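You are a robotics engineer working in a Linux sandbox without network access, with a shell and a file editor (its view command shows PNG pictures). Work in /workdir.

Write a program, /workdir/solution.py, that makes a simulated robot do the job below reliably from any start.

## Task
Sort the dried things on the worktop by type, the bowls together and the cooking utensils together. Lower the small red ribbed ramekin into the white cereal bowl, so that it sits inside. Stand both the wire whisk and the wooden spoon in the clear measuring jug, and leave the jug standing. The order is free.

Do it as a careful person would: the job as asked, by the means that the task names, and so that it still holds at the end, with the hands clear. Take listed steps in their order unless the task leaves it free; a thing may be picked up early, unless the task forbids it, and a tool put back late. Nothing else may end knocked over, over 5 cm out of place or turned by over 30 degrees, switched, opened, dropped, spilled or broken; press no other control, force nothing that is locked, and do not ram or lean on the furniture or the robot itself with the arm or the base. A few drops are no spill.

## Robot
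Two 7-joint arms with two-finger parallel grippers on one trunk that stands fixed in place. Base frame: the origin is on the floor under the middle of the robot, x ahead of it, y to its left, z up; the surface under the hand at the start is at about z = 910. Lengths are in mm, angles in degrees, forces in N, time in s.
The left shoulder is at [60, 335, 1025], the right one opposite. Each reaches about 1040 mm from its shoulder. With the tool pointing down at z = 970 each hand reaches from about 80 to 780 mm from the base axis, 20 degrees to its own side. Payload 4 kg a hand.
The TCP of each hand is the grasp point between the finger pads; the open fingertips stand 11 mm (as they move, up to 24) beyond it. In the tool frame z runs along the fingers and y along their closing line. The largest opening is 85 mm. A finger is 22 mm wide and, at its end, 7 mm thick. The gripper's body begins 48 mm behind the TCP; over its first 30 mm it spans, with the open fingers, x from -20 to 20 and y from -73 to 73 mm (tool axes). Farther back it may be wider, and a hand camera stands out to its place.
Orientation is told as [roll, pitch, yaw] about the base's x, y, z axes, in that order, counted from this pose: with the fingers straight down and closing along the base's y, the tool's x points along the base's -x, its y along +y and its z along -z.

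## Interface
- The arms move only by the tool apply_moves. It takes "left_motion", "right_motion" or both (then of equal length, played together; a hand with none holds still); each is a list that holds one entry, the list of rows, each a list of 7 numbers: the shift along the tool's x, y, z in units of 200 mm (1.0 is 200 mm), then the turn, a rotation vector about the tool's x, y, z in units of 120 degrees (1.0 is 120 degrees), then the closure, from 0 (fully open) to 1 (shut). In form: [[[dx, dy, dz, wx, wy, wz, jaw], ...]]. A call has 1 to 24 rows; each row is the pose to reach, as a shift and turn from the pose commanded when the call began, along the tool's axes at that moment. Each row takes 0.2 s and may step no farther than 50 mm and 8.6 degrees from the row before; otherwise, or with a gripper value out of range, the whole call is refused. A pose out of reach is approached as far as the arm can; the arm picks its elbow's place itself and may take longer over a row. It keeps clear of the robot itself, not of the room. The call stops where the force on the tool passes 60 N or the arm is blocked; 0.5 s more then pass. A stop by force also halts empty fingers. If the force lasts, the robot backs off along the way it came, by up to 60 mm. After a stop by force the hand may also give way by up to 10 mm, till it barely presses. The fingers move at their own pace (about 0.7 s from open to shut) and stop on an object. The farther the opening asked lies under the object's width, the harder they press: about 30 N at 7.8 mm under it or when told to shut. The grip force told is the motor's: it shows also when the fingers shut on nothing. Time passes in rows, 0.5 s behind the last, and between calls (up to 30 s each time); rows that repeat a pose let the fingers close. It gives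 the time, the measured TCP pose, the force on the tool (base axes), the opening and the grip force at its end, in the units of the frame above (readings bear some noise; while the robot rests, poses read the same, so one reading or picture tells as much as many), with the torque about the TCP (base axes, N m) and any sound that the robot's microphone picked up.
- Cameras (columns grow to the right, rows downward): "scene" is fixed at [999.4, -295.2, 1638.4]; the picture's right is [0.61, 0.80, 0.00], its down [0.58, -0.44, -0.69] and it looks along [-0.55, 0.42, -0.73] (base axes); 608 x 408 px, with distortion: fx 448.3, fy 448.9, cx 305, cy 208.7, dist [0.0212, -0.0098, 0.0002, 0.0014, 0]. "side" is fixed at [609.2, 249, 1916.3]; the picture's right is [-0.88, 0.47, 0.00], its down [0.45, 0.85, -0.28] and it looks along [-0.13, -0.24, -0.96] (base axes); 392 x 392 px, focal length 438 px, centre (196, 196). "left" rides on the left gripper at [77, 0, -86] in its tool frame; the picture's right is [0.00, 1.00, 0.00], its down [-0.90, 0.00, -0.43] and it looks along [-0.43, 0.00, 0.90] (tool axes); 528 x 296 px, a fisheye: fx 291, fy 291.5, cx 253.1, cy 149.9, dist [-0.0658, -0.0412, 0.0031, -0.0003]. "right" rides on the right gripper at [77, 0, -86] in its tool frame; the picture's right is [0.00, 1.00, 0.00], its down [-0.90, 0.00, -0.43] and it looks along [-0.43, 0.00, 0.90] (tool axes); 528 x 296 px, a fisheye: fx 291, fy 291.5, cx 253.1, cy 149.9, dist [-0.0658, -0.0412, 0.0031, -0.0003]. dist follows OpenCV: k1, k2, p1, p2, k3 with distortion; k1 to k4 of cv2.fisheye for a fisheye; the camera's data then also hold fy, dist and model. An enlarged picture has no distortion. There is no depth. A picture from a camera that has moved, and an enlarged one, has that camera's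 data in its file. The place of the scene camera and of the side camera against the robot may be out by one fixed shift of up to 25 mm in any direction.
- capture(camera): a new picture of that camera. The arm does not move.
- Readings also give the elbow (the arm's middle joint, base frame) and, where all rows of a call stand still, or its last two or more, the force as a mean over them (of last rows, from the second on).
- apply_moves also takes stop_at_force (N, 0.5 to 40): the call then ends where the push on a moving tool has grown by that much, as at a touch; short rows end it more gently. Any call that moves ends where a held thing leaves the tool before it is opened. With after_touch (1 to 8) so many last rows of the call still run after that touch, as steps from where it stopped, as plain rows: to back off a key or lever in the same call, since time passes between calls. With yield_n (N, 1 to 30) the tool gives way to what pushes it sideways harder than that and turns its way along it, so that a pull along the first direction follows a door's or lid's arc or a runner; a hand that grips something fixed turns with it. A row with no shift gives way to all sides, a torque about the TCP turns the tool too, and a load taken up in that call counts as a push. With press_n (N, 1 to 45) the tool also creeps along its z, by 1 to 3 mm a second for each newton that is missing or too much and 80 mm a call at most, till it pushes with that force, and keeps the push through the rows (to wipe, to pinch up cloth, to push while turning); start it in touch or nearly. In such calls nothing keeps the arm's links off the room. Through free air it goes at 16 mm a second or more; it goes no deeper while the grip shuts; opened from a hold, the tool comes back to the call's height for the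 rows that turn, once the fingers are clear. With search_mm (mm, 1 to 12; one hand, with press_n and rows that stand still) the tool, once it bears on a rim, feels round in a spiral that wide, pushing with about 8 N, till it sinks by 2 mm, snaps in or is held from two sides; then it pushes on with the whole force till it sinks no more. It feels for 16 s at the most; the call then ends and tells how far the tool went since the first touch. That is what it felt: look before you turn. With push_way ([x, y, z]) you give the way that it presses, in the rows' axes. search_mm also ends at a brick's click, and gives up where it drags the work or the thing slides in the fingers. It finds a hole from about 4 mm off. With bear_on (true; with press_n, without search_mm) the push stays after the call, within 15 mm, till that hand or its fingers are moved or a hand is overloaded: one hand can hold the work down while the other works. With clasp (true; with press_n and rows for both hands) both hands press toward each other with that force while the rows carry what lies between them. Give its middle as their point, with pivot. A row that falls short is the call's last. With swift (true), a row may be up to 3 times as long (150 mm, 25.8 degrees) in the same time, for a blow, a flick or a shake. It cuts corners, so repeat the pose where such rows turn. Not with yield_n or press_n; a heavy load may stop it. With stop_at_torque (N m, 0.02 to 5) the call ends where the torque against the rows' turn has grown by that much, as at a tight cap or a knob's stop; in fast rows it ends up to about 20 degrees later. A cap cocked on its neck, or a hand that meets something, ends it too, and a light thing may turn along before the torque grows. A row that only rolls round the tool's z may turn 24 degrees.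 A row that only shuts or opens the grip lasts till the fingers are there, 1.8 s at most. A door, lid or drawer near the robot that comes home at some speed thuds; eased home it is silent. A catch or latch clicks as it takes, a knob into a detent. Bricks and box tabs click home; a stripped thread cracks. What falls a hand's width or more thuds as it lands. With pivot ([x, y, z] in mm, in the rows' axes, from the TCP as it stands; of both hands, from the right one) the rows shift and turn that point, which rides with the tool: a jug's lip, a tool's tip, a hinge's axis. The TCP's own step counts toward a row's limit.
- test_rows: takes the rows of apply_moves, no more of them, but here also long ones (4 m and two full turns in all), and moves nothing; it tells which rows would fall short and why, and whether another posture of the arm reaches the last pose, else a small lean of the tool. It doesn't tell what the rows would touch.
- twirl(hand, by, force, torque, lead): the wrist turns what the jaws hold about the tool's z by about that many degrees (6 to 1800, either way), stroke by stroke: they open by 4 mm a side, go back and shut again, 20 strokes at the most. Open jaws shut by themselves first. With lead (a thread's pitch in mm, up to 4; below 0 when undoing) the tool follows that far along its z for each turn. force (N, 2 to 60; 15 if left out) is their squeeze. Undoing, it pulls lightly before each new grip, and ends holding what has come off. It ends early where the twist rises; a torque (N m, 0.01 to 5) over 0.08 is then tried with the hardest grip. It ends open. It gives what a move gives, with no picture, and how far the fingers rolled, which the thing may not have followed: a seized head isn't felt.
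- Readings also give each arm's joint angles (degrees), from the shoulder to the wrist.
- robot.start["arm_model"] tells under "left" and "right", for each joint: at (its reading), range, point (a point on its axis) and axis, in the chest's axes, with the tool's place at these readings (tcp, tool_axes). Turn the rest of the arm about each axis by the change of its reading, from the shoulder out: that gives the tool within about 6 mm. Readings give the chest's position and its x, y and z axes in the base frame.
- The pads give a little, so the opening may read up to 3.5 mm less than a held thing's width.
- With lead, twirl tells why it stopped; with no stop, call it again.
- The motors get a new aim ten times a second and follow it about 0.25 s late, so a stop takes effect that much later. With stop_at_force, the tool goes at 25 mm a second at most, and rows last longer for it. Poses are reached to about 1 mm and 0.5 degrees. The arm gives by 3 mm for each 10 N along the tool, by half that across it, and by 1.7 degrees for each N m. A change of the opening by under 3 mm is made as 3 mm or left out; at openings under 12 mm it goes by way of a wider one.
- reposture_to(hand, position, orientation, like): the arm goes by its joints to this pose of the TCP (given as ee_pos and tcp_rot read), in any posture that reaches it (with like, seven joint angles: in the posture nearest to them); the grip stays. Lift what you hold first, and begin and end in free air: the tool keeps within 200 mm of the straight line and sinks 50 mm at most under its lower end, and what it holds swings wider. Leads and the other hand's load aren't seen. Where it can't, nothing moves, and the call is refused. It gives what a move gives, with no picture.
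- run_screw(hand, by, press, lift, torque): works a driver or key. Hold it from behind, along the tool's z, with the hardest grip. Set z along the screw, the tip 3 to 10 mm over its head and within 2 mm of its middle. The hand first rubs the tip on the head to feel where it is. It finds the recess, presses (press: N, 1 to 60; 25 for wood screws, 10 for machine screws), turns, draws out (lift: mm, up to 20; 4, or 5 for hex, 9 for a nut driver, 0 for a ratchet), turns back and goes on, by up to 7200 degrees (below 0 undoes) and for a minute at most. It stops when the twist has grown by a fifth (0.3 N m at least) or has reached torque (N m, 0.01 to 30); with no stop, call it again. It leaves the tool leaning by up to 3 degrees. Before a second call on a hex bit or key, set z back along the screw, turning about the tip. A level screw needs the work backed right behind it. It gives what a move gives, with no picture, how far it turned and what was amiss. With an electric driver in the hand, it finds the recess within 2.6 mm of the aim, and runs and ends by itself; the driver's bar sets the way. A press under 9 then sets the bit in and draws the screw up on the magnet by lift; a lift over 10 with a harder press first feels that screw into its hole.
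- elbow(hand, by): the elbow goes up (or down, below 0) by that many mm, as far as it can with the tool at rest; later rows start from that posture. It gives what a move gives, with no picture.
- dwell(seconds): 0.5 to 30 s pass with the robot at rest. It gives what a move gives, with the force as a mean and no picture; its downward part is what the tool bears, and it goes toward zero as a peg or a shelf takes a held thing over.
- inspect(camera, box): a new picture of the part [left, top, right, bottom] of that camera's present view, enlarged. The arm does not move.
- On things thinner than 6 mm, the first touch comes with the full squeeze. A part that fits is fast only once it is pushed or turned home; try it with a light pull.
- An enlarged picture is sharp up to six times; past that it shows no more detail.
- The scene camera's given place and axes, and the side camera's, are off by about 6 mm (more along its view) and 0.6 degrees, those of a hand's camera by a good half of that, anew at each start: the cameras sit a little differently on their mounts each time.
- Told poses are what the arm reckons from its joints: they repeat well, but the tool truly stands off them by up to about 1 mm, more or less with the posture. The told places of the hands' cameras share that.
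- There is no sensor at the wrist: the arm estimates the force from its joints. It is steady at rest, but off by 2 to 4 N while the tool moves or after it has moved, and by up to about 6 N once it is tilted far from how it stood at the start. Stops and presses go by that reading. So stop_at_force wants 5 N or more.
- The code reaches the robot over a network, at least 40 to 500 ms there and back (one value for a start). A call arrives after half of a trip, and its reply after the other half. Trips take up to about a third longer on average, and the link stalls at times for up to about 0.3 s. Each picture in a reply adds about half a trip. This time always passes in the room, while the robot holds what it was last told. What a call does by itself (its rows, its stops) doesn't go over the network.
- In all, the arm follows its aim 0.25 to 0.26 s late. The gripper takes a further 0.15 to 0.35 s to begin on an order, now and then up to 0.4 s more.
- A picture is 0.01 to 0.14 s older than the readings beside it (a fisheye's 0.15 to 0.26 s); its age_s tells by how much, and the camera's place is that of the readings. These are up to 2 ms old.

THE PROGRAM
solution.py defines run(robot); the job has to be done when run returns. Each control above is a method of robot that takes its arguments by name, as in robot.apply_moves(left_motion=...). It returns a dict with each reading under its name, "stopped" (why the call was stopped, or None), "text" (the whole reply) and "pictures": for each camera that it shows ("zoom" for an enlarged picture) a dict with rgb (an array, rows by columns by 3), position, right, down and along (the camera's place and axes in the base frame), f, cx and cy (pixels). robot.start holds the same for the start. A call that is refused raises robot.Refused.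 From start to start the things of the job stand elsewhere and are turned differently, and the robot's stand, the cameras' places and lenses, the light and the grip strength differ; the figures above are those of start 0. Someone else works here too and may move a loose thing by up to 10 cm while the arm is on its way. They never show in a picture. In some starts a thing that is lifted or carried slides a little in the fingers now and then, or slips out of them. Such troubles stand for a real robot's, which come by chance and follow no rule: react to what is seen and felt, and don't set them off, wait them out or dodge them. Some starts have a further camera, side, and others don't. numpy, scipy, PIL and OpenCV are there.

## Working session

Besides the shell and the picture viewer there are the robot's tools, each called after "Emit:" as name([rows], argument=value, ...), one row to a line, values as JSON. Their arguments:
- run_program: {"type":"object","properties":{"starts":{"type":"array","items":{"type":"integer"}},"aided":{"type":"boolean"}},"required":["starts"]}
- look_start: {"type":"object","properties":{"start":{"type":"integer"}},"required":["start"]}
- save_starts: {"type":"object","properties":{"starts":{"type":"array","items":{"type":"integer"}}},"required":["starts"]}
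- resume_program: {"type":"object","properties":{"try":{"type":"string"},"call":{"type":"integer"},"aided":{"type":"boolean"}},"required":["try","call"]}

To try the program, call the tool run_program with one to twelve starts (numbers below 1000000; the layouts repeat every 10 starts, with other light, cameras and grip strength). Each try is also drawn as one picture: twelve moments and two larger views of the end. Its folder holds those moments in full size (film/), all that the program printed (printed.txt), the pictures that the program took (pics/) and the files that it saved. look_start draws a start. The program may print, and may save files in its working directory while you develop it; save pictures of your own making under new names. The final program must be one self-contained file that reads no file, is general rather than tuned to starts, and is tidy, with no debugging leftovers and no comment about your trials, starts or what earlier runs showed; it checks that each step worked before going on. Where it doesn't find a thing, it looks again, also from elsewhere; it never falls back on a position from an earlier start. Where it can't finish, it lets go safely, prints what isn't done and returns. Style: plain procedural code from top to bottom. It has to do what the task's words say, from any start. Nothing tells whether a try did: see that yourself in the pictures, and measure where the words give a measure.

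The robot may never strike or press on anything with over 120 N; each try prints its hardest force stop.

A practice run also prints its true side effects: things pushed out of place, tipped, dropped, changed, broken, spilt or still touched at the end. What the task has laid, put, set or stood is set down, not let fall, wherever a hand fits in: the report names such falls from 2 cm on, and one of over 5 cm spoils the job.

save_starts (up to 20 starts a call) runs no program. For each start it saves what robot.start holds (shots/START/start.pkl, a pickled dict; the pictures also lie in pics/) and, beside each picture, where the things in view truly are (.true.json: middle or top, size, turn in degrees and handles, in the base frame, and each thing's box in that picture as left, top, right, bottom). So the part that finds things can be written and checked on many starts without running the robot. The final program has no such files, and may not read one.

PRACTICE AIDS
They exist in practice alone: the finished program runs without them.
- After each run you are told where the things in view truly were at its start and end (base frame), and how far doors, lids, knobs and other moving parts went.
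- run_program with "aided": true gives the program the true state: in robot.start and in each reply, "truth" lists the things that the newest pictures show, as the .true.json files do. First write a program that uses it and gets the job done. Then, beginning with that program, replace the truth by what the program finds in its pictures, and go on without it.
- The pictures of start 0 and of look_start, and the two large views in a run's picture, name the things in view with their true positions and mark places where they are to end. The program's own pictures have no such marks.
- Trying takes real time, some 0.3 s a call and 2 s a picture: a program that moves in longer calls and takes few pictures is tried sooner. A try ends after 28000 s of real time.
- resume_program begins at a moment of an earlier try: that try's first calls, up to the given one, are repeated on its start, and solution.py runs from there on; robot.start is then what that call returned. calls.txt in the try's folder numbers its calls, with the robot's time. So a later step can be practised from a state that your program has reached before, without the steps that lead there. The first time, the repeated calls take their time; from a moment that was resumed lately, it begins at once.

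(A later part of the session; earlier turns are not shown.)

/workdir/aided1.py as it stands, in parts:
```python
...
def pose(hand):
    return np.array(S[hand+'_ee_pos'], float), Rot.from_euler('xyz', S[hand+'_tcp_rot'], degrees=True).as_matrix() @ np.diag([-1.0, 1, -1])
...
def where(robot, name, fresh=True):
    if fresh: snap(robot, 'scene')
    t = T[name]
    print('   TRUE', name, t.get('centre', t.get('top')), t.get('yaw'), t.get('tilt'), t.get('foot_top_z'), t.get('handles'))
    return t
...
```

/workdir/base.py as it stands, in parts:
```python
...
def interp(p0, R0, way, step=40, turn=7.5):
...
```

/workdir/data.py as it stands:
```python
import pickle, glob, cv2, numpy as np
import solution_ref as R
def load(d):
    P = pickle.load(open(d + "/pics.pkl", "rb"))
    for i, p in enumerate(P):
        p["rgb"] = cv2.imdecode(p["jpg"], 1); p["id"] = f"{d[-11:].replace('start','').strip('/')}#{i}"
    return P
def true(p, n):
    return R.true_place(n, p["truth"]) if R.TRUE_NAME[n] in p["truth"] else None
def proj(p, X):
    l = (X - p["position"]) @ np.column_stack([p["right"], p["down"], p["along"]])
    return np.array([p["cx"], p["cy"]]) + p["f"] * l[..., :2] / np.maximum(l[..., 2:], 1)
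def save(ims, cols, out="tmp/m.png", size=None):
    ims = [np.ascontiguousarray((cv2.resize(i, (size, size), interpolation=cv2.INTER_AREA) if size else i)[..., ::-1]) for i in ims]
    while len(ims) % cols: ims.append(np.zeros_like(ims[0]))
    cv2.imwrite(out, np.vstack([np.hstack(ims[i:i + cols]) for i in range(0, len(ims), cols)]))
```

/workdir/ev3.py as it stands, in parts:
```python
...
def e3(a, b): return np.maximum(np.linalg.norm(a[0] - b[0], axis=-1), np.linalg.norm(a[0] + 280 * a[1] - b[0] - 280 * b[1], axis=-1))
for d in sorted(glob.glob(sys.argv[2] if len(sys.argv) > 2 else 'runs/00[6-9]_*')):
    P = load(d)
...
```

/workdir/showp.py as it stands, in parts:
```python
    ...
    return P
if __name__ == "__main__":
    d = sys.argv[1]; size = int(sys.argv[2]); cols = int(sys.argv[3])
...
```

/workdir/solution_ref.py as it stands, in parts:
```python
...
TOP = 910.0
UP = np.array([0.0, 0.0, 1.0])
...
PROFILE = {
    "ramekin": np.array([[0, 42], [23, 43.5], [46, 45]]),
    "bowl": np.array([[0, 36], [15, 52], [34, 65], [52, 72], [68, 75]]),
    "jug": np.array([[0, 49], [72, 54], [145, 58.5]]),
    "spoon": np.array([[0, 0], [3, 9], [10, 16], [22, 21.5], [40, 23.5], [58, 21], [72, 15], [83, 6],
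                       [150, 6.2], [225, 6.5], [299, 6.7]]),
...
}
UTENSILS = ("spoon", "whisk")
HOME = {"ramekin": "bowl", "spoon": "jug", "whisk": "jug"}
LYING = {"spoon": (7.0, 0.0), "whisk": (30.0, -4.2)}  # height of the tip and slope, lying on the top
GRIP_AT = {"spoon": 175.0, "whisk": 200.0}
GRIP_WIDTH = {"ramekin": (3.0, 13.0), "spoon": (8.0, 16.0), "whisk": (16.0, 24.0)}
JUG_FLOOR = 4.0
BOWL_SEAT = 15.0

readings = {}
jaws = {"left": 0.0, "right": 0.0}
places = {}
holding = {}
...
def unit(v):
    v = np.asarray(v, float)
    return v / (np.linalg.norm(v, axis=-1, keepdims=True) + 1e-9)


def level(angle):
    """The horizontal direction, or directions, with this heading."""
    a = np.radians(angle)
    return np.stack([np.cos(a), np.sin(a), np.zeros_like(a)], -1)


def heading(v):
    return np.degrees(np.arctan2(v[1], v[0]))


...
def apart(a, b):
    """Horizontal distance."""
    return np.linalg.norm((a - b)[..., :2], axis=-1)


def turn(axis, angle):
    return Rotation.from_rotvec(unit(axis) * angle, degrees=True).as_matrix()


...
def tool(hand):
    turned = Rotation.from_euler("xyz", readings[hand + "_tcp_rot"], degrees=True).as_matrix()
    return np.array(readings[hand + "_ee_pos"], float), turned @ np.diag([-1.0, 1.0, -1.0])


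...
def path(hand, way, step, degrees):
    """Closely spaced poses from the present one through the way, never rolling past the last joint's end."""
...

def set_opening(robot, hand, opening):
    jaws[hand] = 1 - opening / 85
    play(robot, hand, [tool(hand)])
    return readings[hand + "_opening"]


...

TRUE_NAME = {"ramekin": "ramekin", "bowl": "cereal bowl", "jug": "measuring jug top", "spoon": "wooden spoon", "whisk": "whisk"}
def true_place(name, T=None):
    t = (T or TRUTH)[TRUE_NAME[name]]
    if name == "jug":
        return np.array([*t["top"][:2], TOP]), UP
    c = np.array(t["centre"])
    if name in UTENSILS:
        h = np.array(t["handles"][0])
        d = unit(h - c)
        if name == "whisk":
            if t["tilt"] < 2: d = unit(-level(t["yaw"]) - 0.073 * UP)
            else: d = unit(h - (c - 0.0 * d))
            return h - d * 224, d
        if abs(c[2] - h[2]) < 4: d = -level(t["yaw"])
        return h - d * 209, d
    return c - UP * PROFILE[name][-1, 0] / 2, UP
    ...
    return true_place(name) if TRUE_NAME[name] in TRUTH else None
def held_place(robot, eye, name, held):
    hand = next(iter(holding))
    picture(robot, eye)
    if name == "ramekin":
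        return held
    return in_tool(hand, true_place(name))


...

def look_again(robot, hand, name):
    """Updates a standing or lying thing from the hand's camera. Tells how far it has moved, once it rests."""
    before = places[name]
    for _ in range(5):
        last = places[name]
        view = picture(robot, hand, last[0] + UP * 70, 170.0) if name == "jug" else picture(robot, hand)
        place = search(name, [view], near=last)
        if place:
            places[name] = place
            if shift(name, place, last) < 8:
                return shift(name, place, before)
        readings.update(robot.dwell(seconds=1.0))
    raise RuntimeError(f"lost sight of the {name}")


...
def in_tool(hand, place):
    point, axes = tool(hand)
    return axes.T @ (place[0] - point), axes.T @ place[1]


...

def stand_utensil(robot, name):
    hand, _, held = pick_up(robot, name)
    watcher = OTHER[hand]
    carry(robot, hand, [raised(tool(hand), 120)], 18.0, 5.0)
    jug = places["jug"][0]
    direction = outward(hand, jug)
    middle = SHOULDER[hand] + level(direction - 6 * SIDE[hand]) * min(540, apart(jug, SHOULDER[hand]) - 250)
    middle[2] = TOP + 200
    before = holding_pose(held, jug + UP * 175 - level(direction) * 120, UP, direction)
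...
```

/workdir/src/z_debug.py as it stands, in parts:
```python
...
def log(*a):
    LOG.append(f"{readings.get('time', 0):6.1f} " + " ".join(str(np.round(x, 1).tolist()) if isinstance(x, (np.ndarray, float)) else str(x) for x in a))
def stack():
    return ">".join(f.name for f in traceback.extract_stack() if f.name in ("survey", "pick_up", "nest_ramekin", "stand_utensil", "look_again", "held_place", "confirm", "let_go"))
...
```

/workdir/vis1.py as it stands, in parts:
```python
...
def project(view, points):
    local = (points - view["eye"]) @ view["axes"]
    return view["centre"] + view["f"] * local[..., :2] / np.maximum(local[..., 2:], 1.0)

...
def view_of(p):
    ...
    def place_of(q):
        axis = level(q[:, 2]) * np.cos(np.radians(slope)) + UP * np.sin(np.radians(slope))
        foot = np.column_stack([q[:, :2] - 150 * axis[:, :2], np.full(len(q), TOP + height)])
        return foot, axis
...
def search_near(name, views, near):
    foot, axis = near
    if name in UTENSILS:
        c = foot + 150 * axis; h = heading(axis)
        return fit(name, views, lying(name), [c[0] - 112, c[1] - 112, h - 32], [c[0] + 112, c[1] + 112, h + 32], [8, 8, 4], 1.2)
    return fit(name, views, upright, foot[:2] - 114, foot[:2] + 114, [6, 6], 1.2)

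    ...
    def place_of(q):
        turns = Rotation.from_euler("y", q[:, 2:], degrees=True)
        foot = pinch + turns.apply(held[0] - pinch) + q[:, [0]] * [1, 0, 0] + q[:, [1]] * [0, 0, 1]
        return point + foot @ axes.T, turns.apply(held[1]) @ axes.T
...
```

View /workdir/tmp/m.png

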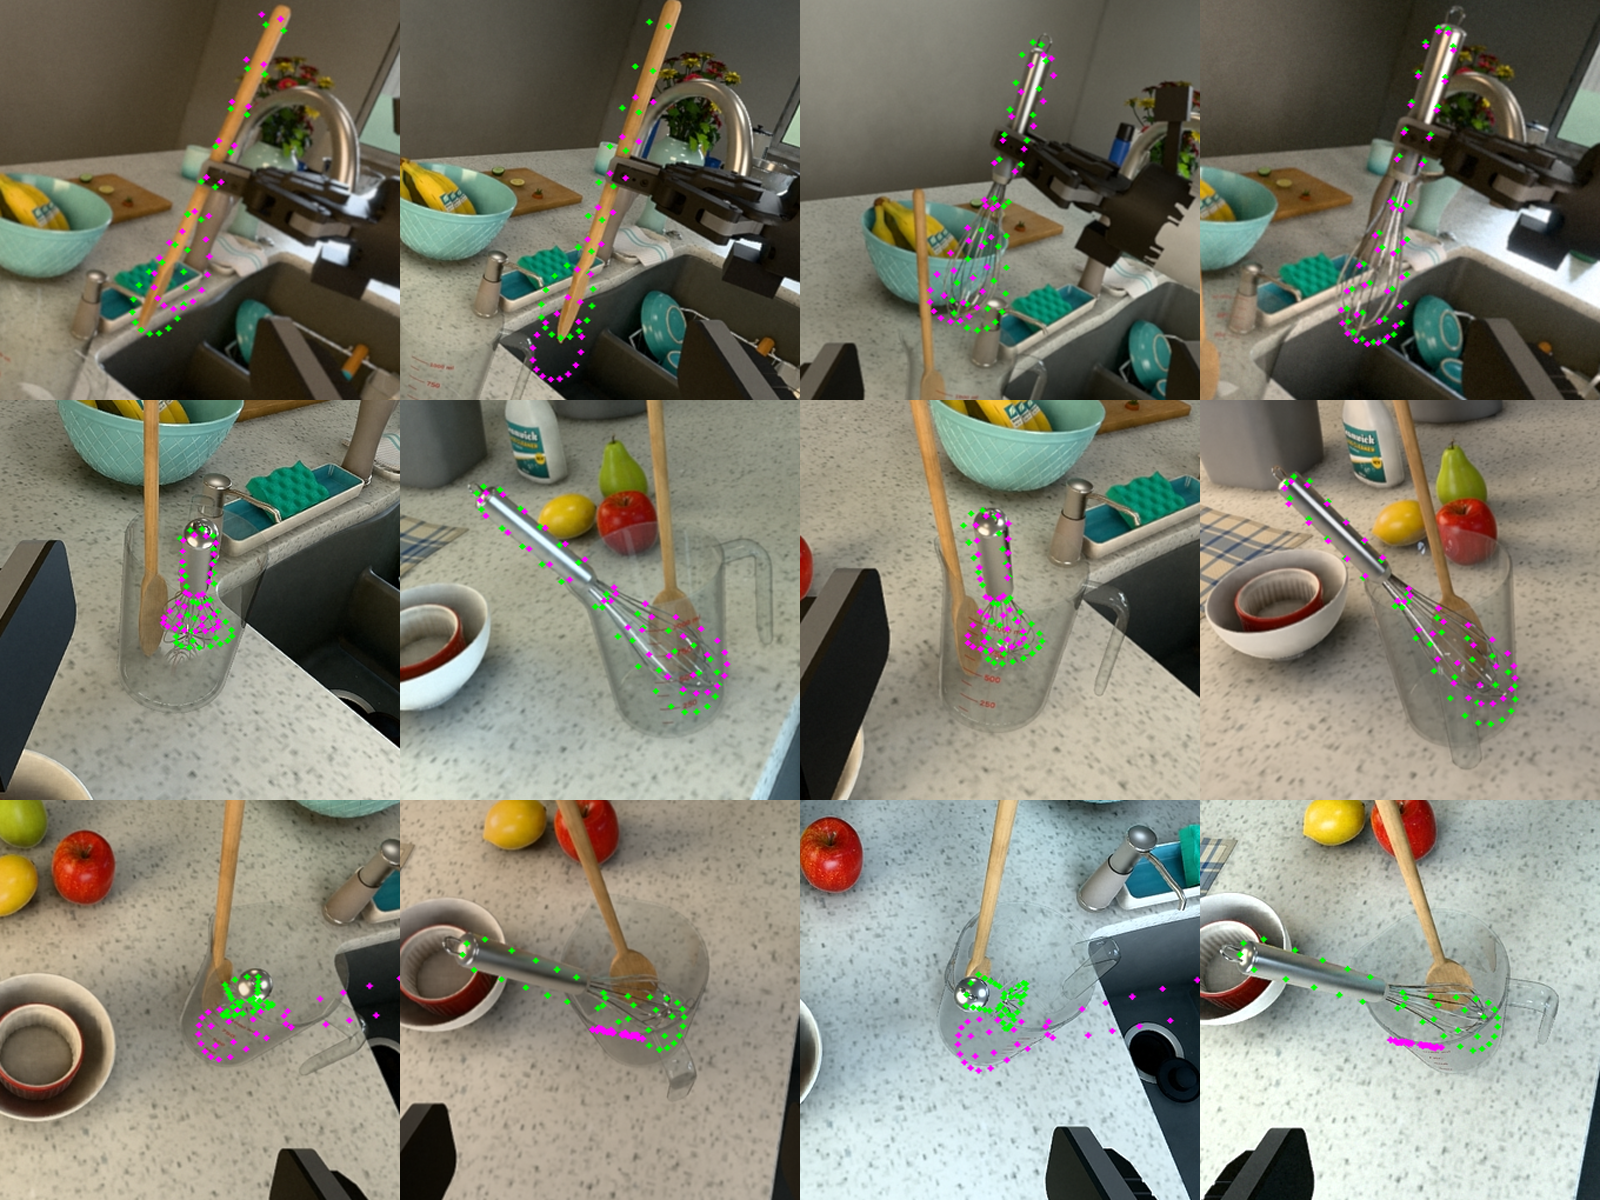

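```bash
cd /workdir && cat > tmp/v4.py <<'EOF'
import sys; sys.path.insert(0,'/workdir')
from data import *
import vis1 as V
ims=[]
for d,i in (('20',23),('22',19),('13',20),('19',20),('19',10),('17',10)):
    p=load('runs/006_start'+d)[i]; n=p['name']; v=V.view_of(p); sc,f,a=V.search_near(n,[v],p['places'][n]); f,a=f[0],a[0]
    side=V.unit(np.cross(a,f+a*145-v['eye']))
    s,t=np.meshgrid(np.arange(-20,320,.25),np.arange(-32,32,.4))
    u=V.project(v,f+s[...,None]*a+t[...,None]*side).astype(np.float32)
    im=cv2.remap(p['rgb'],u,None,cv2.INTER_CUBIC)
    for k in range(0,301,10):
        x=(k+20)*4; cv2.line(im,(x,0),(x,14 if k%50==0 else 6),(255,0,0),1)
    for ss,r in V.PROFILE[n]:
        for sg in (-1,1): cv2.circle(im,(int((ss+20)*4),int((32+sg*r)/.4)),2,(0,200,0),-1)
    ims.append(im)
save(ims,1)
EOF
python3 tmp/v4.py
```

```text
(no output)
```

View /workdir/tmp/m.png

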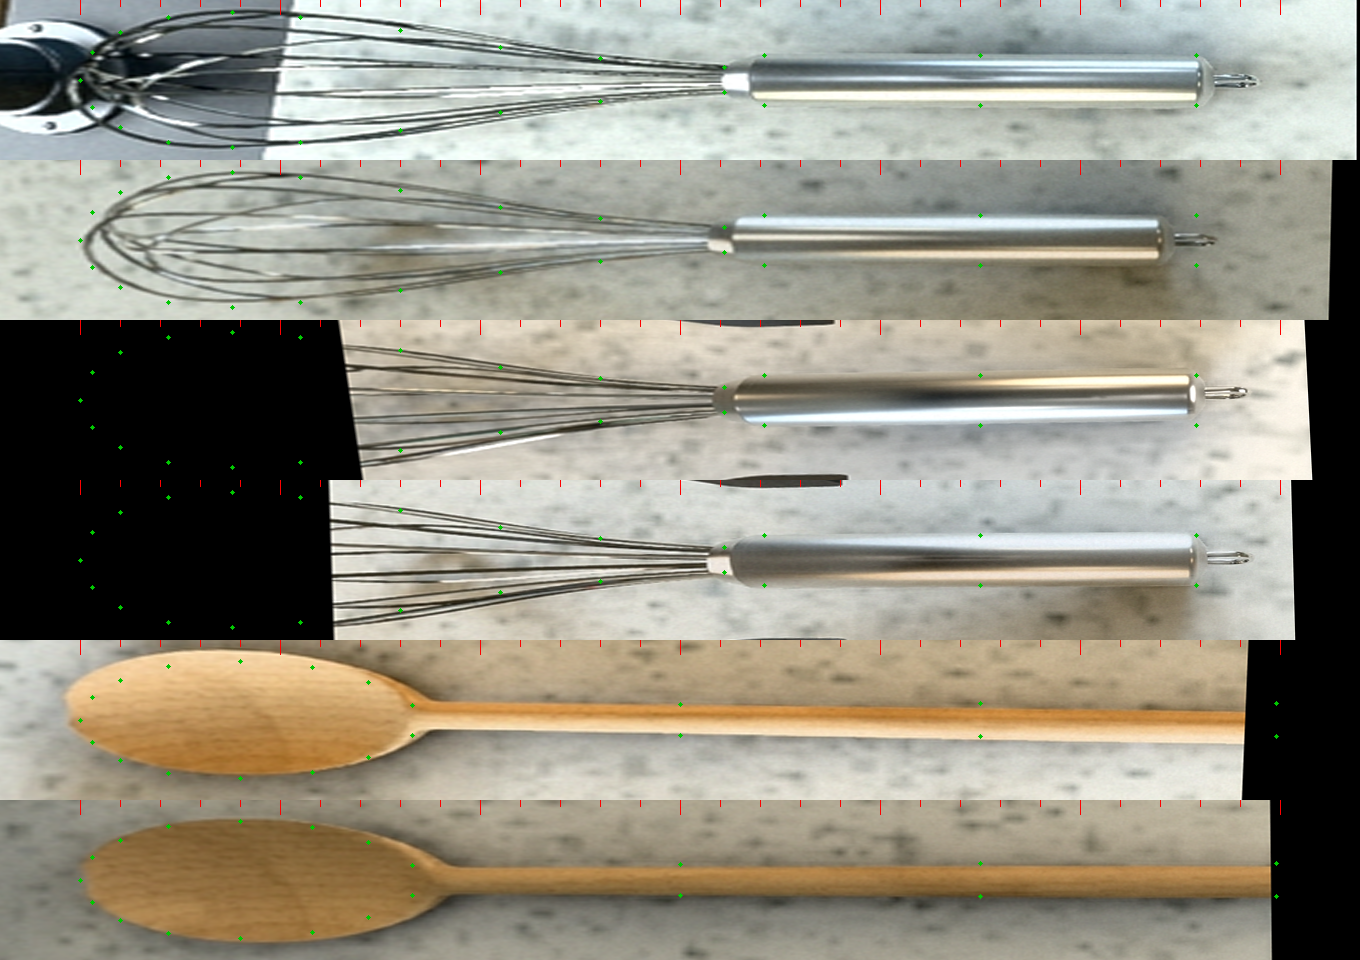

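```bash
cd /workdir && python3 - <<'EOF'
a=open('src/a_head.py').read()
i=a.index('    "spoon": np.array'); j=a.index('}\nUTENSILS')
a=a[:i]+'''    "spoon": np.array([[0, 0], [3, 9], [10, 16], [22, 22], [42, 24], [60, 22], [75, 16], [88, 6], [299, 6.3]]),
    "whisk": np.array([[0, 0], [3, 8], [10, 16], [22, 23], [38, 26], [55, 25.5], [80, 20.5], [105, 13.5],
                       [130, 8.5], [160, 4.5], [166, 9.5], [220, 9.5], [274, 9.5]]),
'''+a[j:]
a=a.replace('"spoon": 175.0','"spoon": 180.0')
open('src/a_head.py','w').write(a)
c=open('src/c_truth.py').read()
c=c.replace('''            else: d = unit(h - (c - 0.0 * d))
''','''            elif holding and "whisk" not in places:
                A = tool(next(iter(holding)))[1]
                d = turn(A[:, 1], 4.9) @ d
''')
open('src/c_truth.py','w').write(c)
EOF
cat src/a_head.py src/b_arm.py src/c_truth.py src/d_job.py > solution_ref.py
python3 - <<'EOF'
s=open('/workdir/data.py').read()
s=s.replace('''def true(p, n):
''','''def true(p, n):
    R.readings.update(p["readings"]); R.holding.clear(); R.holding.update({h: 0 for h in p["holding"]}); R.places.clear(); R.places.update(p["places"])
''')
open('/workdir/data.py','w').write(s)
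EOF
cat > src/c_see.py <<'EOF'


# What the things look like

def ring(s, radius, first=0, last=360, count=24):
    """A line of marks (along the axis, towards the camera, sideways) round a thing."""
    a = np.radians(np.linspace(first, last, count + 1))
    return np.column_stack([np.full_like(a, s), radius * np.cos(a), radius * np.sin(a)])


def flank(name, stations, share=0.0, out=0.0):
    """A line of marks along a thing, at this share of its radius and so much farther out."""
    s = np.array(stations, float)
    return np.column_stack([s, 0 * s, share * np.interp(s, *PROFILE[name].T) + out])


def flanks(name, stations, share=1.0, out=0.0):
    return flank(name, stations, share, out), flank(name, stations, -share, -out)


def cue(kind, weight, *lines):
    """The middles and directions of the lines' pieces. A negative weight tells what should not be there."""
    marks = np.concatenate([np.stack([(a[1:] + a[:-1]) / 2, a[1:] - a[:-1]], 1) for a in lines])
    return kind, weight, np.float32(marks)


EDGE, DARKER, RED, WOOD, PALE = range(5)
JUG_LEFT, JUG_RIGHT = flank("jug", range(132, -1, -11), -1), flank("jug", range(0, 133, 11), 1)
JUG_FOOT = ring(0, 49, -90, 90, 14)
SPOON_SHAFT = cue(EDGE, 1, *flanks("spoon", range(89, 300, 30)))
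BESIDE_SPOON = cue(WOOD, -0.4, *flanks("spoon", range(89, 300, 70), out=11))
CUES = {
    "ramekin": [cue(EDGE, 1, ring(45, 44)),
                cue(RED, 1, ring(42, 44, count=14)),
                cue(RED, -1, ring(46, 18, count=5))],
    "bowl": [cue(EDGE, 1, ring(67, 74, 0, 180, 20)),
             cue(EDGE, 1, ring(67, 74, 180, 360, 20)),
             cue(PALE, 1, ring(68, 62, count=8))],
    "jug": [cue(EDGE, 1, JUG_LEFT), cue(EDGE, 1, JUG_RIGHT), cue(EDGE, 1, JUG_FOOT), cue(EDGE, 0.4, ring(144, 58)),
            cue(DARKER, 0.7, JUG_LEFT, JUG_RIGHT), cue(DARKER, 1, JUG_FOOT),
            cue(PALE, 1.5, ring(0, 35, count=4), ring(0, 62, -80, 80, 4))],
    "spoon": [SPOON_SHAFT, BESIDE_SPOON,
              cue(EDGE, 1, *flanks("spoon", [0, 3, 10, 22, 42, 60, 75, 88])),
              cue(WOOD, 0.7, flank("spoon", range(0, 300, 33)), *flanks("spoon", [15, 42, 69], 0.6))],
    "upright spoon": [SPOON_SHAFT, BESIDE_SPOON,
                      cue(WOOD, 1, flank("spoon", range(0, 300, 23))),
                      cue(WOOD, 0.4, flank("spoon", [0, 6, 12, 18]), flank("spoon", [281, 287, 293, 299])),
                      cue(WOOD, -0.4, flank("spoon", [-20, -14, -8, -2]), flank("spoon", [301, 307, 313, 319]))],
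    "whisk": [cue(EDGE, 1, *flanks("whisk", range(166, 275, 27)), *flanks("whisk", range(166, 275, 36), 0.4)),
              cue(EDGE, 1, *flanks("whisk", [0, 3, 10, 22, 38]), ring(275, 7, 90, 270, 2)),
              cue(EDGE, 1.5, *flanks("whisk", range(40, 161, 30)), *flanks("whisk", range(20, 161, 35), 0.45)),
              cue(EDGE, -2, *flanks("whisk", range(60, 281, 55), out=16), flank("whisk", [-40, -25, -10]),
                  flank("whisk", [295, 310, 325])),
              cue(WOOD, -3, flank("whisk", range(0, 276, 55)))],
}


# Finding them in pictures

def project(view, points):
    local = (points - view["eye"]) @ view["axes"]
    return view["centre"] + view["f"] * local[..., :2] / np.maximum(local[..., 2:], 1.0)


def prepare(shot, covers):
    """A view: the camera's data, and a pyramid of maps of what is seen, of edges and of colours."""
    view = {"eye": shot["position"], "axes": np.column_stack([shot["right"], shot["down"], shot["along"]]),
            "f": shot["f"], "centre": [shot["cx"], shot["cy"]]}
    view = {key: np.float32(value) for key, value in view.items()}
    seen = np.ones(shot["rgb"].shape[:2], np.uint8)
    for points in covers:
        cv2.fillConvexPoly(seen, cv2.convexHull(project(view, points).astype(np.int32)), 0)
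    light = np.log(cv2.GaussianBlur(np.float32(shot["rgb"]), (0, 0), 1.0) + 10)
    gx, gy = cv2.Sobel(light, -1, 1, 0) / 8, cv2.Sobel(light, -1, 0, 1) / 8
    xx, yy, xy = (gx * gx).mean(2), (gy * gy).mean(2), (gx * gy).mean(2)
    energy = xx + yy + 0.008 ** 2
    tone = np.dstack([light[..., 0] - light[..., 1], light[..., 1] - light[..., 2], light.mean(2)])
    worktop = np.median(tone[tone[..., 2] >= np.percentile(tone[..., 2], 70)], 0)
    redder, yellower, brighter = np.moveaxis(tone - worktop, 2, 0)
    red = np.clip((redder - 0.6 * yellower - 0.12) / 0.2, 0, 1)
    wood = np.clip(np.minimum(redder - 0.07, (yellower - 0.12) / 2) / 0.07, 0, 1) * (1 - red) * (brighter > -1.1)
    pale = np.clip((0.3 - np.hypot(redder, yellower)) / 0.12, 0, 1) * np.clip((brighter + 1.1) / 0.3, 0, 1)
    maps = np.dstack([np.ones_like(red), (yy - xx) / energy, -2 * xy / energy, gx.mean(2) / np.sqrt(energy),
                      gy.mean(2) / np.sqrt(energy), cv2.dilate(red, np.ones((3, 3))), wood, pale])
    view["maps"] = [np.float32(maps * seen[..., None])]
    for _ in range(5):
        view["maps"].append(cv2.pyrDown(view["maps"][-1]))
    return view


def evidence(look, views, foot, axis, blur):
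    """For each cue and place: how much of it is in view, and how much of that bears it out."""
    name = look.split()[-1]
    foot, axis = np.float32(foot), np.float32(axis)
    middle = foot + axis * np.float32(PROFILE[name][-1, 0] / 2)
    seen, found = np.zeros((2, len(CUES[look]), len(foot)))
    for view in views:
        distance = np.linalg.norm(middle - view["eye"], axis=1)
        off_centre = np.abs(project(view, middle) - len(view["maps"][0]) / 2).max(1)
        rows = np.flatnonzero(off_centre < len(view["maps"][0]) / 2 + 120 * view["f"] / distance)
        if not len(rows):
            continue
        across = np.cross(axis[rows], (middle[rows] - view["eye"]) / distance[rows, None])
        broadside = (across ** 2).sum(1) if name in UTENSILS else 1.0
        across = np.float32(unit(across))
        basis = np.stack([axis[rows], np.cross(axis[rows], across), across], 1) @ view["axes"]
        origin = ((foot[rows] - view["eye"]) @ view["axes"])[:, None]
        halvings = int(np.clip(np.round(np.log2(1.5 * blur * view["f"] / np.median(distance[rows]))), 0, 5))
        for k, (kind, _, marks) in enumerate(CUES[look]):
            local = origin + marks[:, 0] @ basis
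            ray = local[..., :2] / np.maximum(local[..., 2:], 1)
            pixels = (view["centre"] + view["f"] * ray) / 2 ** halvings
            maps = cv2.remap(view["maps"][halvings], pixels, None, cv2.INTER_LINEAR)
            if kind in (EDGE, DARKER):
                way = marks[:, 1] @ basis
                dx, dy = np.moveaxis(unit(way[..., :2] - ray * way[..., 2:]), 2, 0)
            if kind == EDGE:
                value = maps[..., 1] * (dx * dx - dy * dy) + maps[..., 2] * 2 * dx * dy
            elif kind == DARKER:
                value = maps[..., 3] * dy - maps[..., 4] * dx
            else:
                value = maps[..., 3 + kind]
            seen[k, rows] += broadside * maps[..., 0].mean(1)
            found[k, rows] += broadside * value.mean(1)
    return seen, np.clip(found / (seen + 1e-3), 0, 0.95)


def match(look, views, foot, axis, blur):
    """A score from 0 to 1 for each place: the geometric mean of the cues, lowered where little is in view."""
    weights = np.array([weight for _, weight, _ in CUES[look]])[:, None]
    doubt = 0.12 * weights[weights > 0].sum()
    scores = []
    for rows in np.array_split(np.arange(len(foot)), len(foot) // 8000 + 1):
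        seen, share = evidence(look, views, foot[rows], axis[rows], blur)
        total = (np.abs(weights) * seen * np.log(np.where(weights > 0, share + 0.05, 1 - share))).sum(0)
        scores.append(np.exp((total + doubt * np.log(0.1)) / ((np.maximum(weights, 0) * seen).sum(0) + doubt)))
    return np.concatenate(scores)


def fit(look, views, place_of, middle, reach, steps):
    """Tries a grid of parameters and climbs from its peaks. Gives (score, foot, axis) for each, the best first."""
    steps = np.array(steps, float)
    ranges = [m + np.arange(-r, r + s / 2, s) for m, r, s in zip(middle, reach, steps)]
    grid = np.stack(np.meshgrid(*ranges, indexing="ij"), -1)
    scores = match(look, views, *place_of(grid.reshape(-1, len(steps))), steps[0] / 2).reshape(grid.shape[:-1])
    peak = scores == maximum_filter(scores, 3)
    best = grid[peak][np.argsort(-scores[peak])[:30]]
    moves = np.array(list(itertools.product((0, -1, 1), repeat=len(steps))))
    for share in np.repeat([0.5, 0.25, 0.125], 4):
        tries = best[:, None] + moves * steps * share
        blur = max(0.6 * share * steps[0], 1.2 if len(views) == 1 else 2.0)
        scores = match(look, views, *place_of(tries.reshape(-1, len(steps))), blur).reshape(len(best), -1)
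        best = tries[np.arange(len(best)), scores.argmax(1)]
    return sorted(zip(scores.max(1), *place_of(best)), key=lambda found: -found[0])


def fit_resting(name, views, near=None):
    """Fits a vessel that stands on the worktop or in the bowl, or a utensil that lies on the worktop."""
    def standing(q):
        nested = name == "ramekin" and "bowl" in places and apart(q, places["bowl"][0][:2]) < 60
        return np.column_stack([q, TOP + BOWL_SEAT * nested + 0 * q[:, 0]]), np.tile(UP, (len(q), 1))

    def lying(q):
        height, slope = LYING[name]
        axis = unit(level(q[:, 2]) + UP * np.tan(np.radians(slope)))
        return np.column_stack([q[:, :2] - 150 * axis[:, :2], np.full(len(q), TOP + height)]), axis

    if name not in UTENSILS:
        if near is None:
            return fit(name, views, standing, [630, 10], [400, 400], [8, 8])
        return fit(name, views, standing, near[0][:2], [114, 114], [6, 6])
    if near is None:
        return fit(name, views, lying, [580, 20, 0], [372, 384, 180], [12, 12, 6])
    return fit(name, views, lying, [*(near[0] + 150 * near[1])[:2], heading(near[1])], [112, 112, 32], [8, 8, 4])


def fit_in_jug(name, views):
    def leaning(q):
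        foot = places["jug"][0] + np.column_stack([q[:, :2], np.full(len(q), JUG_FLOOR + 1)])
        return foot, unit(places["jug"][0] + np.column_stack([q[:, 2:], np.full(len(q), 145)]) - foot)

    return fit(UPRIGHT[name], views, leaning, [0, 0, 0, 0], [40, 40, 56, 56], [8, 8, 8, 8])


def fit_held(name, views, hand, held):
    """Fits a thing that may have slid and swung between the flat pads of the fingers."""
    def slid(q):
        pinch = UP * 12
        swing = Rotation.from_euler("y", q[:, 2:], degrees=True)
        foot = pinch + swing.apply(held[0] - pinch) + np.insert(q[:, :2], 1, 0, axis=1)
        return point + foot @ axes.T, swing.apply(held[1]) @ axes.T

    point, axes = tool(hand)
    return fit(UPRIGHT[name], views, slid, [0, 0, 0], [48, 24, 57], [6, 6, 3])

UPRIGHT = {"ramekin": "ramekin", "spoon": "upright spoon", "whisk": "whisk"}
EOF
cat > ev.py <<'EOF'
import sys, time, itertools
from scipy.ndimage import maximum_filter
from data import *
exec(open('src/c_see.py').read(), vars(R) | {} if False else vars(R)) if not vars(R).update(itertools=itertools, maximum_filter=maximum_filter) else 0
V = R
np.set_printoptions(precision=2, suppress=True, linewidth=200)
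def finger_covers(pose, opening):
    half, tip = opening / 2, 25 - 13 * (opening / 85) ** 2
    corners = np.array([[12, half - 1, tip], [-12, half - 1, tip], [12, half + 9, tip], [14, half + 22, -18], [16, 76, -50], [-12, half - 3, -50]])
    return [pose[0] + (corners * [1, side, 1]) @ pose[1].T for side in (-1, 1)]
def view_of(p):
    R.readings.update(p["readings"]); h = p["hand"]
    return R.prepare(p, finger_covers(R.tool(h), R.readings[h + "_opening"]))
def draw(im, view, look, place, colour):
    foot, axis = place
    side = R.unit(np.cross(axis, foot + axis * R.PROFILE[look.split()[-1]][-1, 0] / 2 - view["eye"]))
    B = np.stack([axis, np.cross(axis, side), side])
    for kind, w, marks in R.CUES[look]:
        if w > 0 and (kind == R.EDGE or kind == R.WOOD and 'upr' in look):
            for u in R.project(view, foot + marks[:, 0] @ B):
                cv2.circle(im, (int(u[0] * 4), int(u[1] * 4)), 7, colour, -1, cv2.LINE_AA, 2)
def e3(n, a, b):
    L = 280 if n in R.UTENSILS else 45
    return max(np.linalg.norm(a[0] - b[0]), np.linalg.norm(a[0] + L * a[1] - b[0] - L * b[1]))
rows = {}
def add(key, p, look, res, views, t, tol=25):
    n = look.split()[-1]
    if n == 'jug': res = [r for r in res if R.apart(r[1], true(p, 'bowl')[0]) > 110]
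    e = np.array([e3(n, r[1:], t) for r in res])
    it = np.flatnonzero(e < tol)[:1]; i_f = np.flatnonzero(e > tol + 8)[0]
    cv = lambda k: R.evidence(look, views, res[k][1][None], res[k][2][None], 2.0)[1][:, 0]
    rows.setdefault(key, []).append((res[it[0]][0] if len(it) else 0, res[i_f][0], e[0], p['id'], cv(it[0]) if len(it) else None, cv(i_f), np.round(res[i_f][1] - t[0]), np.linalg.norm(res[0][1] - t[0])))
def report(detail=1):
    for n, Q in sorted(rows.items()):
        T = np.array([r[0] for r in Q]); Fa = np.array([r[1] for r in Q])
        print(*n, len(Q), *(['T', np.percentile(T, [0, 10, 50]), f"ratio {np.min(T / Fa):.2f}", 'err', np.percentile([r[2] for r in Q], [50, 90, 100]).round(), 'tip', np.percentile([r[7] for r in Q], [50, 90, 100]).round()] if T.max() else []), 'F', np.percentile(Fa, [50, 90, 100]))
        for k in (np.argsort(T / Fa) if T.max() else np.argsort(-Fa))[:detail]: print('     ', Q[k][3], f"T {Q[k][0]:.2f}", Q[k][4], f"F {Q[k][1]:.2f}", Q[k][5], Q[k][6])
def evaluate(modes, names, pattern):
    for d in sorted(glob.glob(pattern)):
        P = load(d); surveys = 0
        for i, p in enumerate(P):
            n = p['name']; tag = p['tag']
            if 'held' in modes and tag.endswith('held_place') and n in names:
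                views = [view_of(p)]; t = true(p, n)
                add((n, 'held'), p, R.UPRIGHT[n], R.fit_held(n, views, p['holding'][0], p['held']), views, t)
            if 'near' in modes and tag.endswith('look_again') and n in names:
                z = p['readings'][p['hand'] + '_ee_pos'][2]
                stage = 'w' if n in ('jug', 'bowl') else 'hi' if z > 1040 else 'mid' if z > (990 if n == 'ramekin' else 960) else 'lo'
                if stage == 'lo' or p['hand'] in p['holding']: continue
                views = [view_of(p)]; t = true(p, n)
                add((n, stage), p, n, R.fit_resting(n, views, p['places'][n]), views, t, 18)
            if tag == 'stand_utensil' and P[i - 1]['tag'] == tag: S = P[i - 1:i + 1]; k = 'confirm'
            elif tag == 'survey' and i >= 3 and all(q['tag'] == tag for q in P[i - 3:i + 1]): S = P[i - 3:i + 1]; k = 'survey'; surveys += 1
            else: continue
            if surveys > 3 and i < len(P) - 1: continue
            if not {'stand', 'all'} & set(modes): continue
            views = [view_of(q) for q in S]
            for n in names:
                t = true(p, n); up = n in R.UTENSILS and t[1][2] > .5
                R.places['jug'] = true(p, 'jug'); R.places['bowl'] = true(p, 'bowl'); R.places['jug'] = true(p, 'jug') if 0 else (np.array([*p['truth']['measuring jug top']['top'][:2], 910]), R.UP)
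                if 'stand' in modes and n in R.UTENSILS:
                    add((n, 'injug', k, bool(up)), p, R.UPRIGHT[n], R.fit_in_jug(n, views), views, t, 35)
                if 'all' in modes and k == 'survey':
                    add((n, 'all', bool(up)), p, n, R.fit_resting(n, views), views, t)
if __name__ == '__main__':
    evaluate(sys.argv[1].split(','), sys.argv[2].split(','), sys.argv[3] if len(sys.argv) > 3 else 'runs/00[6-9]_*')
    report()
EOF
(python3 ev.py held,stand,near spoon > tmp/o1 & python3 ev.py held,stand,near whisk > tmp/o2; wait); cat tmp/o1 tmp/o2
```

```text
spoon held 24 T [0.65 0.67 0.7 ] ratio 1.12 err [ 7. 11. 18.] tip [ 7. 10. 18.] F [0.54 0.57 0.6 ]
      006_19#15 T 0.67 [0.8  0.06 0.91 0.68 0.  ] F 0.60 [0.76 0.06 0.74 0.84 0.22] [ 4.  5. 64.]
spoon hi 15 T [0.59 0.6  0.67] ratio 1.49 err [ 5. 10. 14.] tip [ 5. 10. 14.] F [0.38 0.43 0.43]
      006_19#10 T 0.60 [0.79 0.14 0.59 0.95] F 0.40 [0.7  0.15 0.32 0.56] [-84.  22.   1.]
spoon injug confirm True 23 T [0.49 0.6  0.67] ratio 1.33 err [ 7. 11. 12.] tip [ 6.  9. 12.] F [0.42 0.46 0.47]
      006_14#30 T 0.62 [0.58 0.12 0.77 0.66 0.03] F 0.46 [0.58 0.22 0.49 0.44 0.29] [-43. -14.  -1.]
spoon injug survey False 14 F [0.17 0.19 0.2 ]
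      006_22#3 T 0.00 None F 0.20 [0.38 0.02 0.18 0.   0.  ] [ 590. -267.   -1.]
spoon injug survey True 16 T [0.48 0.6  0.66] ratio 1.36 err [ 8. 15. 16.] tip [ 4. 13. 16.] F [0.37 0.45 0.5 ]
      006_13#31 T 0.67 [0.8  0.   0.93 0.72 0.25] F 0.50 [0.5  0.05 0.6  0.69 0.22] [ 1. -2.  1.]
spoon mid 16 T [0.48 0.51 0.55] ratio 0.93 err [ 7. 14. 37.] tip [ 7. 14. 37.] F [0.37 0.44 0.52]
      006_14#12 T 0.48 [0.84 0.   0.39 0.95] F 0.52 [0.83 0.   0.04 0.95] [-36.   5.   1.]
whisk held 30 T [0.36 0.37 0.41] ratio 0.90 err [12. 28. 60.] tip [10. 28. 60.] F [0.36 0.39 0.44]
      006_14#25 T 0.39 [0.57 0.08 0.55 0.02 0.09] F 0.44 [0.5  0.21 0.55 0.11 0.  ] [ 1.  1. 36.]
whisk hi 20 T [0.45 0.49 0.52] ratio 1.24 err [5. 7. 8.] tip [4. 5. 7.] F [0.35 0.39 0.42]
      006_16#21 T 0.52 [0.82 0.4  0.57 0.09 0.  ] F 0.42 [0.27 0.26 0.51 0.   0.  ] [-92. -35.  -0.]
whisk injug confirm False 12 F [0.29 0.34 0.39]
      006_13#18 T 0.00 None F 0.39 [0.62 0.45 0.52 0.04 0.  ] [216. -45. -25.]
whisk injug confirm True 11 T [0.   0.33 0.42] ratio 0.00 err [17. 27. 42.] tip [17. 21. 25.] F [0.29 0.33 0.35]
      006_15#37 T 0.00 None F 0.27 [0.29 0.24 0.25 0.05 0.  ] [-45.  24.   1.]
whisk injug survey False 19 F [0.3  0.32 0.34]
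      006_14#3 T 0.00 None F 0.34 [0.58 0.29 0.38 0.01 0.  ] [242.  62. -25.]
whisk injug survey True 11 T [0.27 0.29 0.33] ratio 0.85 err [ 47. 192. 192.] tip [27. 87. 89.] F [0.34 0.35 0.35]
      006_14#34 T 0.29 [0.67 0.18 0.26 0.   0.  ] F 0.34 [0.65 0.32 0.34 0.   0.  ] [-28.  72.   2.]
whisk mid 19 T [0.28 0.36 0.45] ratio 0.84 err [ 7. 32. 40.] tip [ 7. 32. 38.] F [0.44 0.46 0.48]
      006_15#30 T 0.38 [0.72 0.   0.62 0.01 0.  ] F 0.46 [0.61 0.   0.51 0.   0.  ] [-29.  -8.  -0.]
```

```bash
cd /workdir && python3 - <<'EOF'
s=open('src/c_see.py').read()
i=s.index('    "whisk": [cue('); j=s.index('}\n\n\n# Finding')
s=s[:i]+'''    "whisk": [cue(EDGE, 0.8, *flanks("whisk", range(220, 275, 18), 0.9), *flanks("whisk", range(238, 275, 18), 0.4)),
              cue(EDGE, 0.8, *flanks("whisk", range(166, 221, 18), 0.9), *flanks("whisk", range(166, 203, 18), 0.4)),
              cue(EDGE, 0.5, *flanks("whisk", [0, 3, 10, 22, 38])),
              cue(EDGE, 1.2, *flanks("whisk", range(40, 161, 30), 0.9), *flanks("whisk", range(20, 161, 35), 0.4)),
              cue(EDGE, -1, *flanks("whisk", [279, 289, 299, 309], 0.8)),
              cue(EDGE, -0.5, *flanks("whisk", [140, 150, 160], 0, 11)),
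              cue(EDGE, -1, *flanks("whisk", range(60, 281, 55), out=16), flank("whisk", [-40, -25, -10])),
              cue(WOOD, -3, *flanks("whisk", range(166, 275, 36), 0.5))],
'''+s[j:]
open('src/c_see.py','w').write(s)
EOF
(python3 ev.py held,near whisk > tmp/o1 & python3 ev.py stand,all whisk > tmp/o2; wait); cat tmp/o1 tmp/o2
```

```text
whisk held 30 T [0.35 0.37 0.43] ratio 0.96 err [14. 37. 96.] tip [12. 37. 96.] F [0.36 0.43 0.46]
      006_22#22 T 0.45 [0.76 0.21 0.25 0.61 0.06 0.27 0.   0.1 ] F 0.46 [0.45 0.71 0.15 0.53 0.08 0.12 0.02 0.06] [-5. -1. 40.]
whisk hi 20 T [0.49 0.53 0.57] ratio 1.54 err [ 6. 10. 12.] tip [ 6. 10. 12.] F [0.32 0.37 0.38]
      006_21#33 T 0.58 [0.9  0.88 0.6  0.71 0.06 0.2  0.   0.02] F 0.38 [0.24 0.76 0.29 0.47 0.   0.39 0.11 0.  ] [-72. -33.  -0.]
whisk mid 19 T [0.33 0.42 0.49] ratio 1.12 err [ 7. 11. 12.] tip [ 7. 11. 12.] F [0.41 0.43 0.44]
      006_17#53 T 0.48 [0.79 0.7  0.   0.67 0.06 0.28 0.04 0.  ] F 0.43 [0.28 0.74 0.   0.57 0.   0.33 0.01 0.  ] [-30.  12.  -0.]
whisk all False 19 T [0.52 0.57 0.6 ] ratio 1.04 err [ 8. 12. 13.] tip [ 6. 11. 12.] F [0.5  0.53 0.55]
      006_15#3 T 0.52 [0.79 0.74 0.48 0.54 0.   0.48 0.18 0.  ] F 0.50 [0.76 0.82 0.   0.   0.   0.28 0.49 0.  ] [ 237. -360.   -0.]
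whisk all True 11 F [0.52 0.54 0.57]
      006_11#34 T 0.00 None F 0.57 [0.73 0.82 0.   0.   0.   0.   0.14 0.  ] [  57. -346.   28.]
whisk injug confirm False 12 F [0.34 0.36 0.38]
      006_13#18 T 0.00 None F 0.38 [0.82 0.63 0.36 0.44 0.05 0.45 0.03 0.  ] [219.   9. -25.]
whisk injug confirm True 11 T [0.   0.41 0.47] ratio 0.00 err [21. 24. 37.] tip [21. 24. 37.] F [0.33 0.36 0.37]
      006_15#37 T 0.00 None F 0.31 [0.77 0.8  0.19 0.21 0.21 0.33 0.   0.  ] [29. 10.  1.]
whisk injug survey False 19 F [0.3  0.33 0.38]
      006_14#3 T 0.00 None F 0.38 [0.46 0.63 0.33 0.42 0.05 0.   0.   0.  ] [242.  71. -25.]
whisk injug survey True 11 T [0.33 0.34 0.36] ratio 0.95 err [ 24.  34. 162.] tip [23. 34. 75.] F [0.33 0.38 0.4 ]
      006_14#34 T 0.34 [0.75 0.7  0.15 0.37 0.03 0.2  0.   0.01] F 0.36 [0.07 0.65 0.28 0.41 0.04 0.   0.   0.  ] [-27.  70.   2.]
```

```bash
cd /workdir && python3 - <<'EOF'
s=open('src/c_see.py').read()
s=s.replace("    doubt = 0.12 * weights","    doubt = (0.12 if len(views) < 3 else 0.3) * weights")
s=s.replace('''    for points in covers:
        cv2.fillConvexPoly''','''    for points in covers:
        if ((points - view["eye"]) @ view["axes"][:, 2]).min() > 20:
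            cv2.fillConvexPoly''')
open('src/c_see.py','w').write(s)
s=open('ev.py').read()
s=s.replace('''    return R.prepare(p, finger_covers(R.tool(h), R.readings[h + "_opening"]))''','''    return R.prepare(p, [c for h in R.SIDE for c in finger_covers(R.tool(h), R.readings[h + "_opening"])])''')
open('ev.py','w').write(s)
EOF
cat > tmp/v5.py <<'EOF'
import sys; sys.path.insert(0,'/workdir')
from ev import *
ims=[]; out=[]
for d in sorted(glob.glob('runs/006_*')):
  for p in load(d):
    if p['tag'].endswith('held_place') and p['name']=='whisk':
        v=view_of(p); t=true(p,'whisk'); r=R.fit_held('whisk',[v],p['holding'][0],p['held'])
        im=p['rgb'].copy(); im[v['maps'][0][...,0]==0]//=2; draw(im,v,'whisk',t,(0,255,0)); draw(im,v,'whisk',r[0][1:],(255,0,255))
        u=R.project(v,t[0]+t[1]*145).astype(int); u=np.clip(u,[100,150],[428,378])
        im=cv2.resize(im[u[1]-150:u[1]+150,u[0]-100:u[0]+100],(333,500),interpolation=2)
        h=p['holding'][0]; dv=R.in_tool(h,r[0][1:])[0]-R.in_tool(h,t)[0]
        out.append((e3('whisk',r[0][1:],t),im,p['id'],round(r[0][0],2),dv.round()))
out.sort(key=lambda o:-o[0])
print([(o[2],o[3],o[4].tolist()) for o in out[:10]]); print(np.median([o[4] for o in out],0))
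save([o[1] for o in out[:10]],5)
EOF
python3 tmp/v5.py
```

```text
[('006_20#26', np.float64(0.42), [58.0, -4.0, -20.0]), ('006_17#55', np.float64(0.41), [34.0, -2.0, -9.0]), ('006_17#22', np.float64(0.41), [34.0, -4.0, -7.0]), ('006_17#44', np.float64(0.4), [34.0, -4.0, -8.0]), ('006_17#33', np.float64(0.39), [33.0, -4.0, -8.0]), ('006_14#25', np.float64(0.47), [33.0, -1.0, -7.0]), ('006_17#24', np.float64(0.44), [0.0, 2.0, 24.0]), ('006_17#46', np.float64(0.45), [-2.0, 0.0, 22.0]), ('006_15#34', np.float64(0.47), [-3.0, 1.0, -17.0]), ('006_17#35', np.float64(0.44), [-6.0, -0.0, 15.0])]
[ 5.  -1.   0.5]
```

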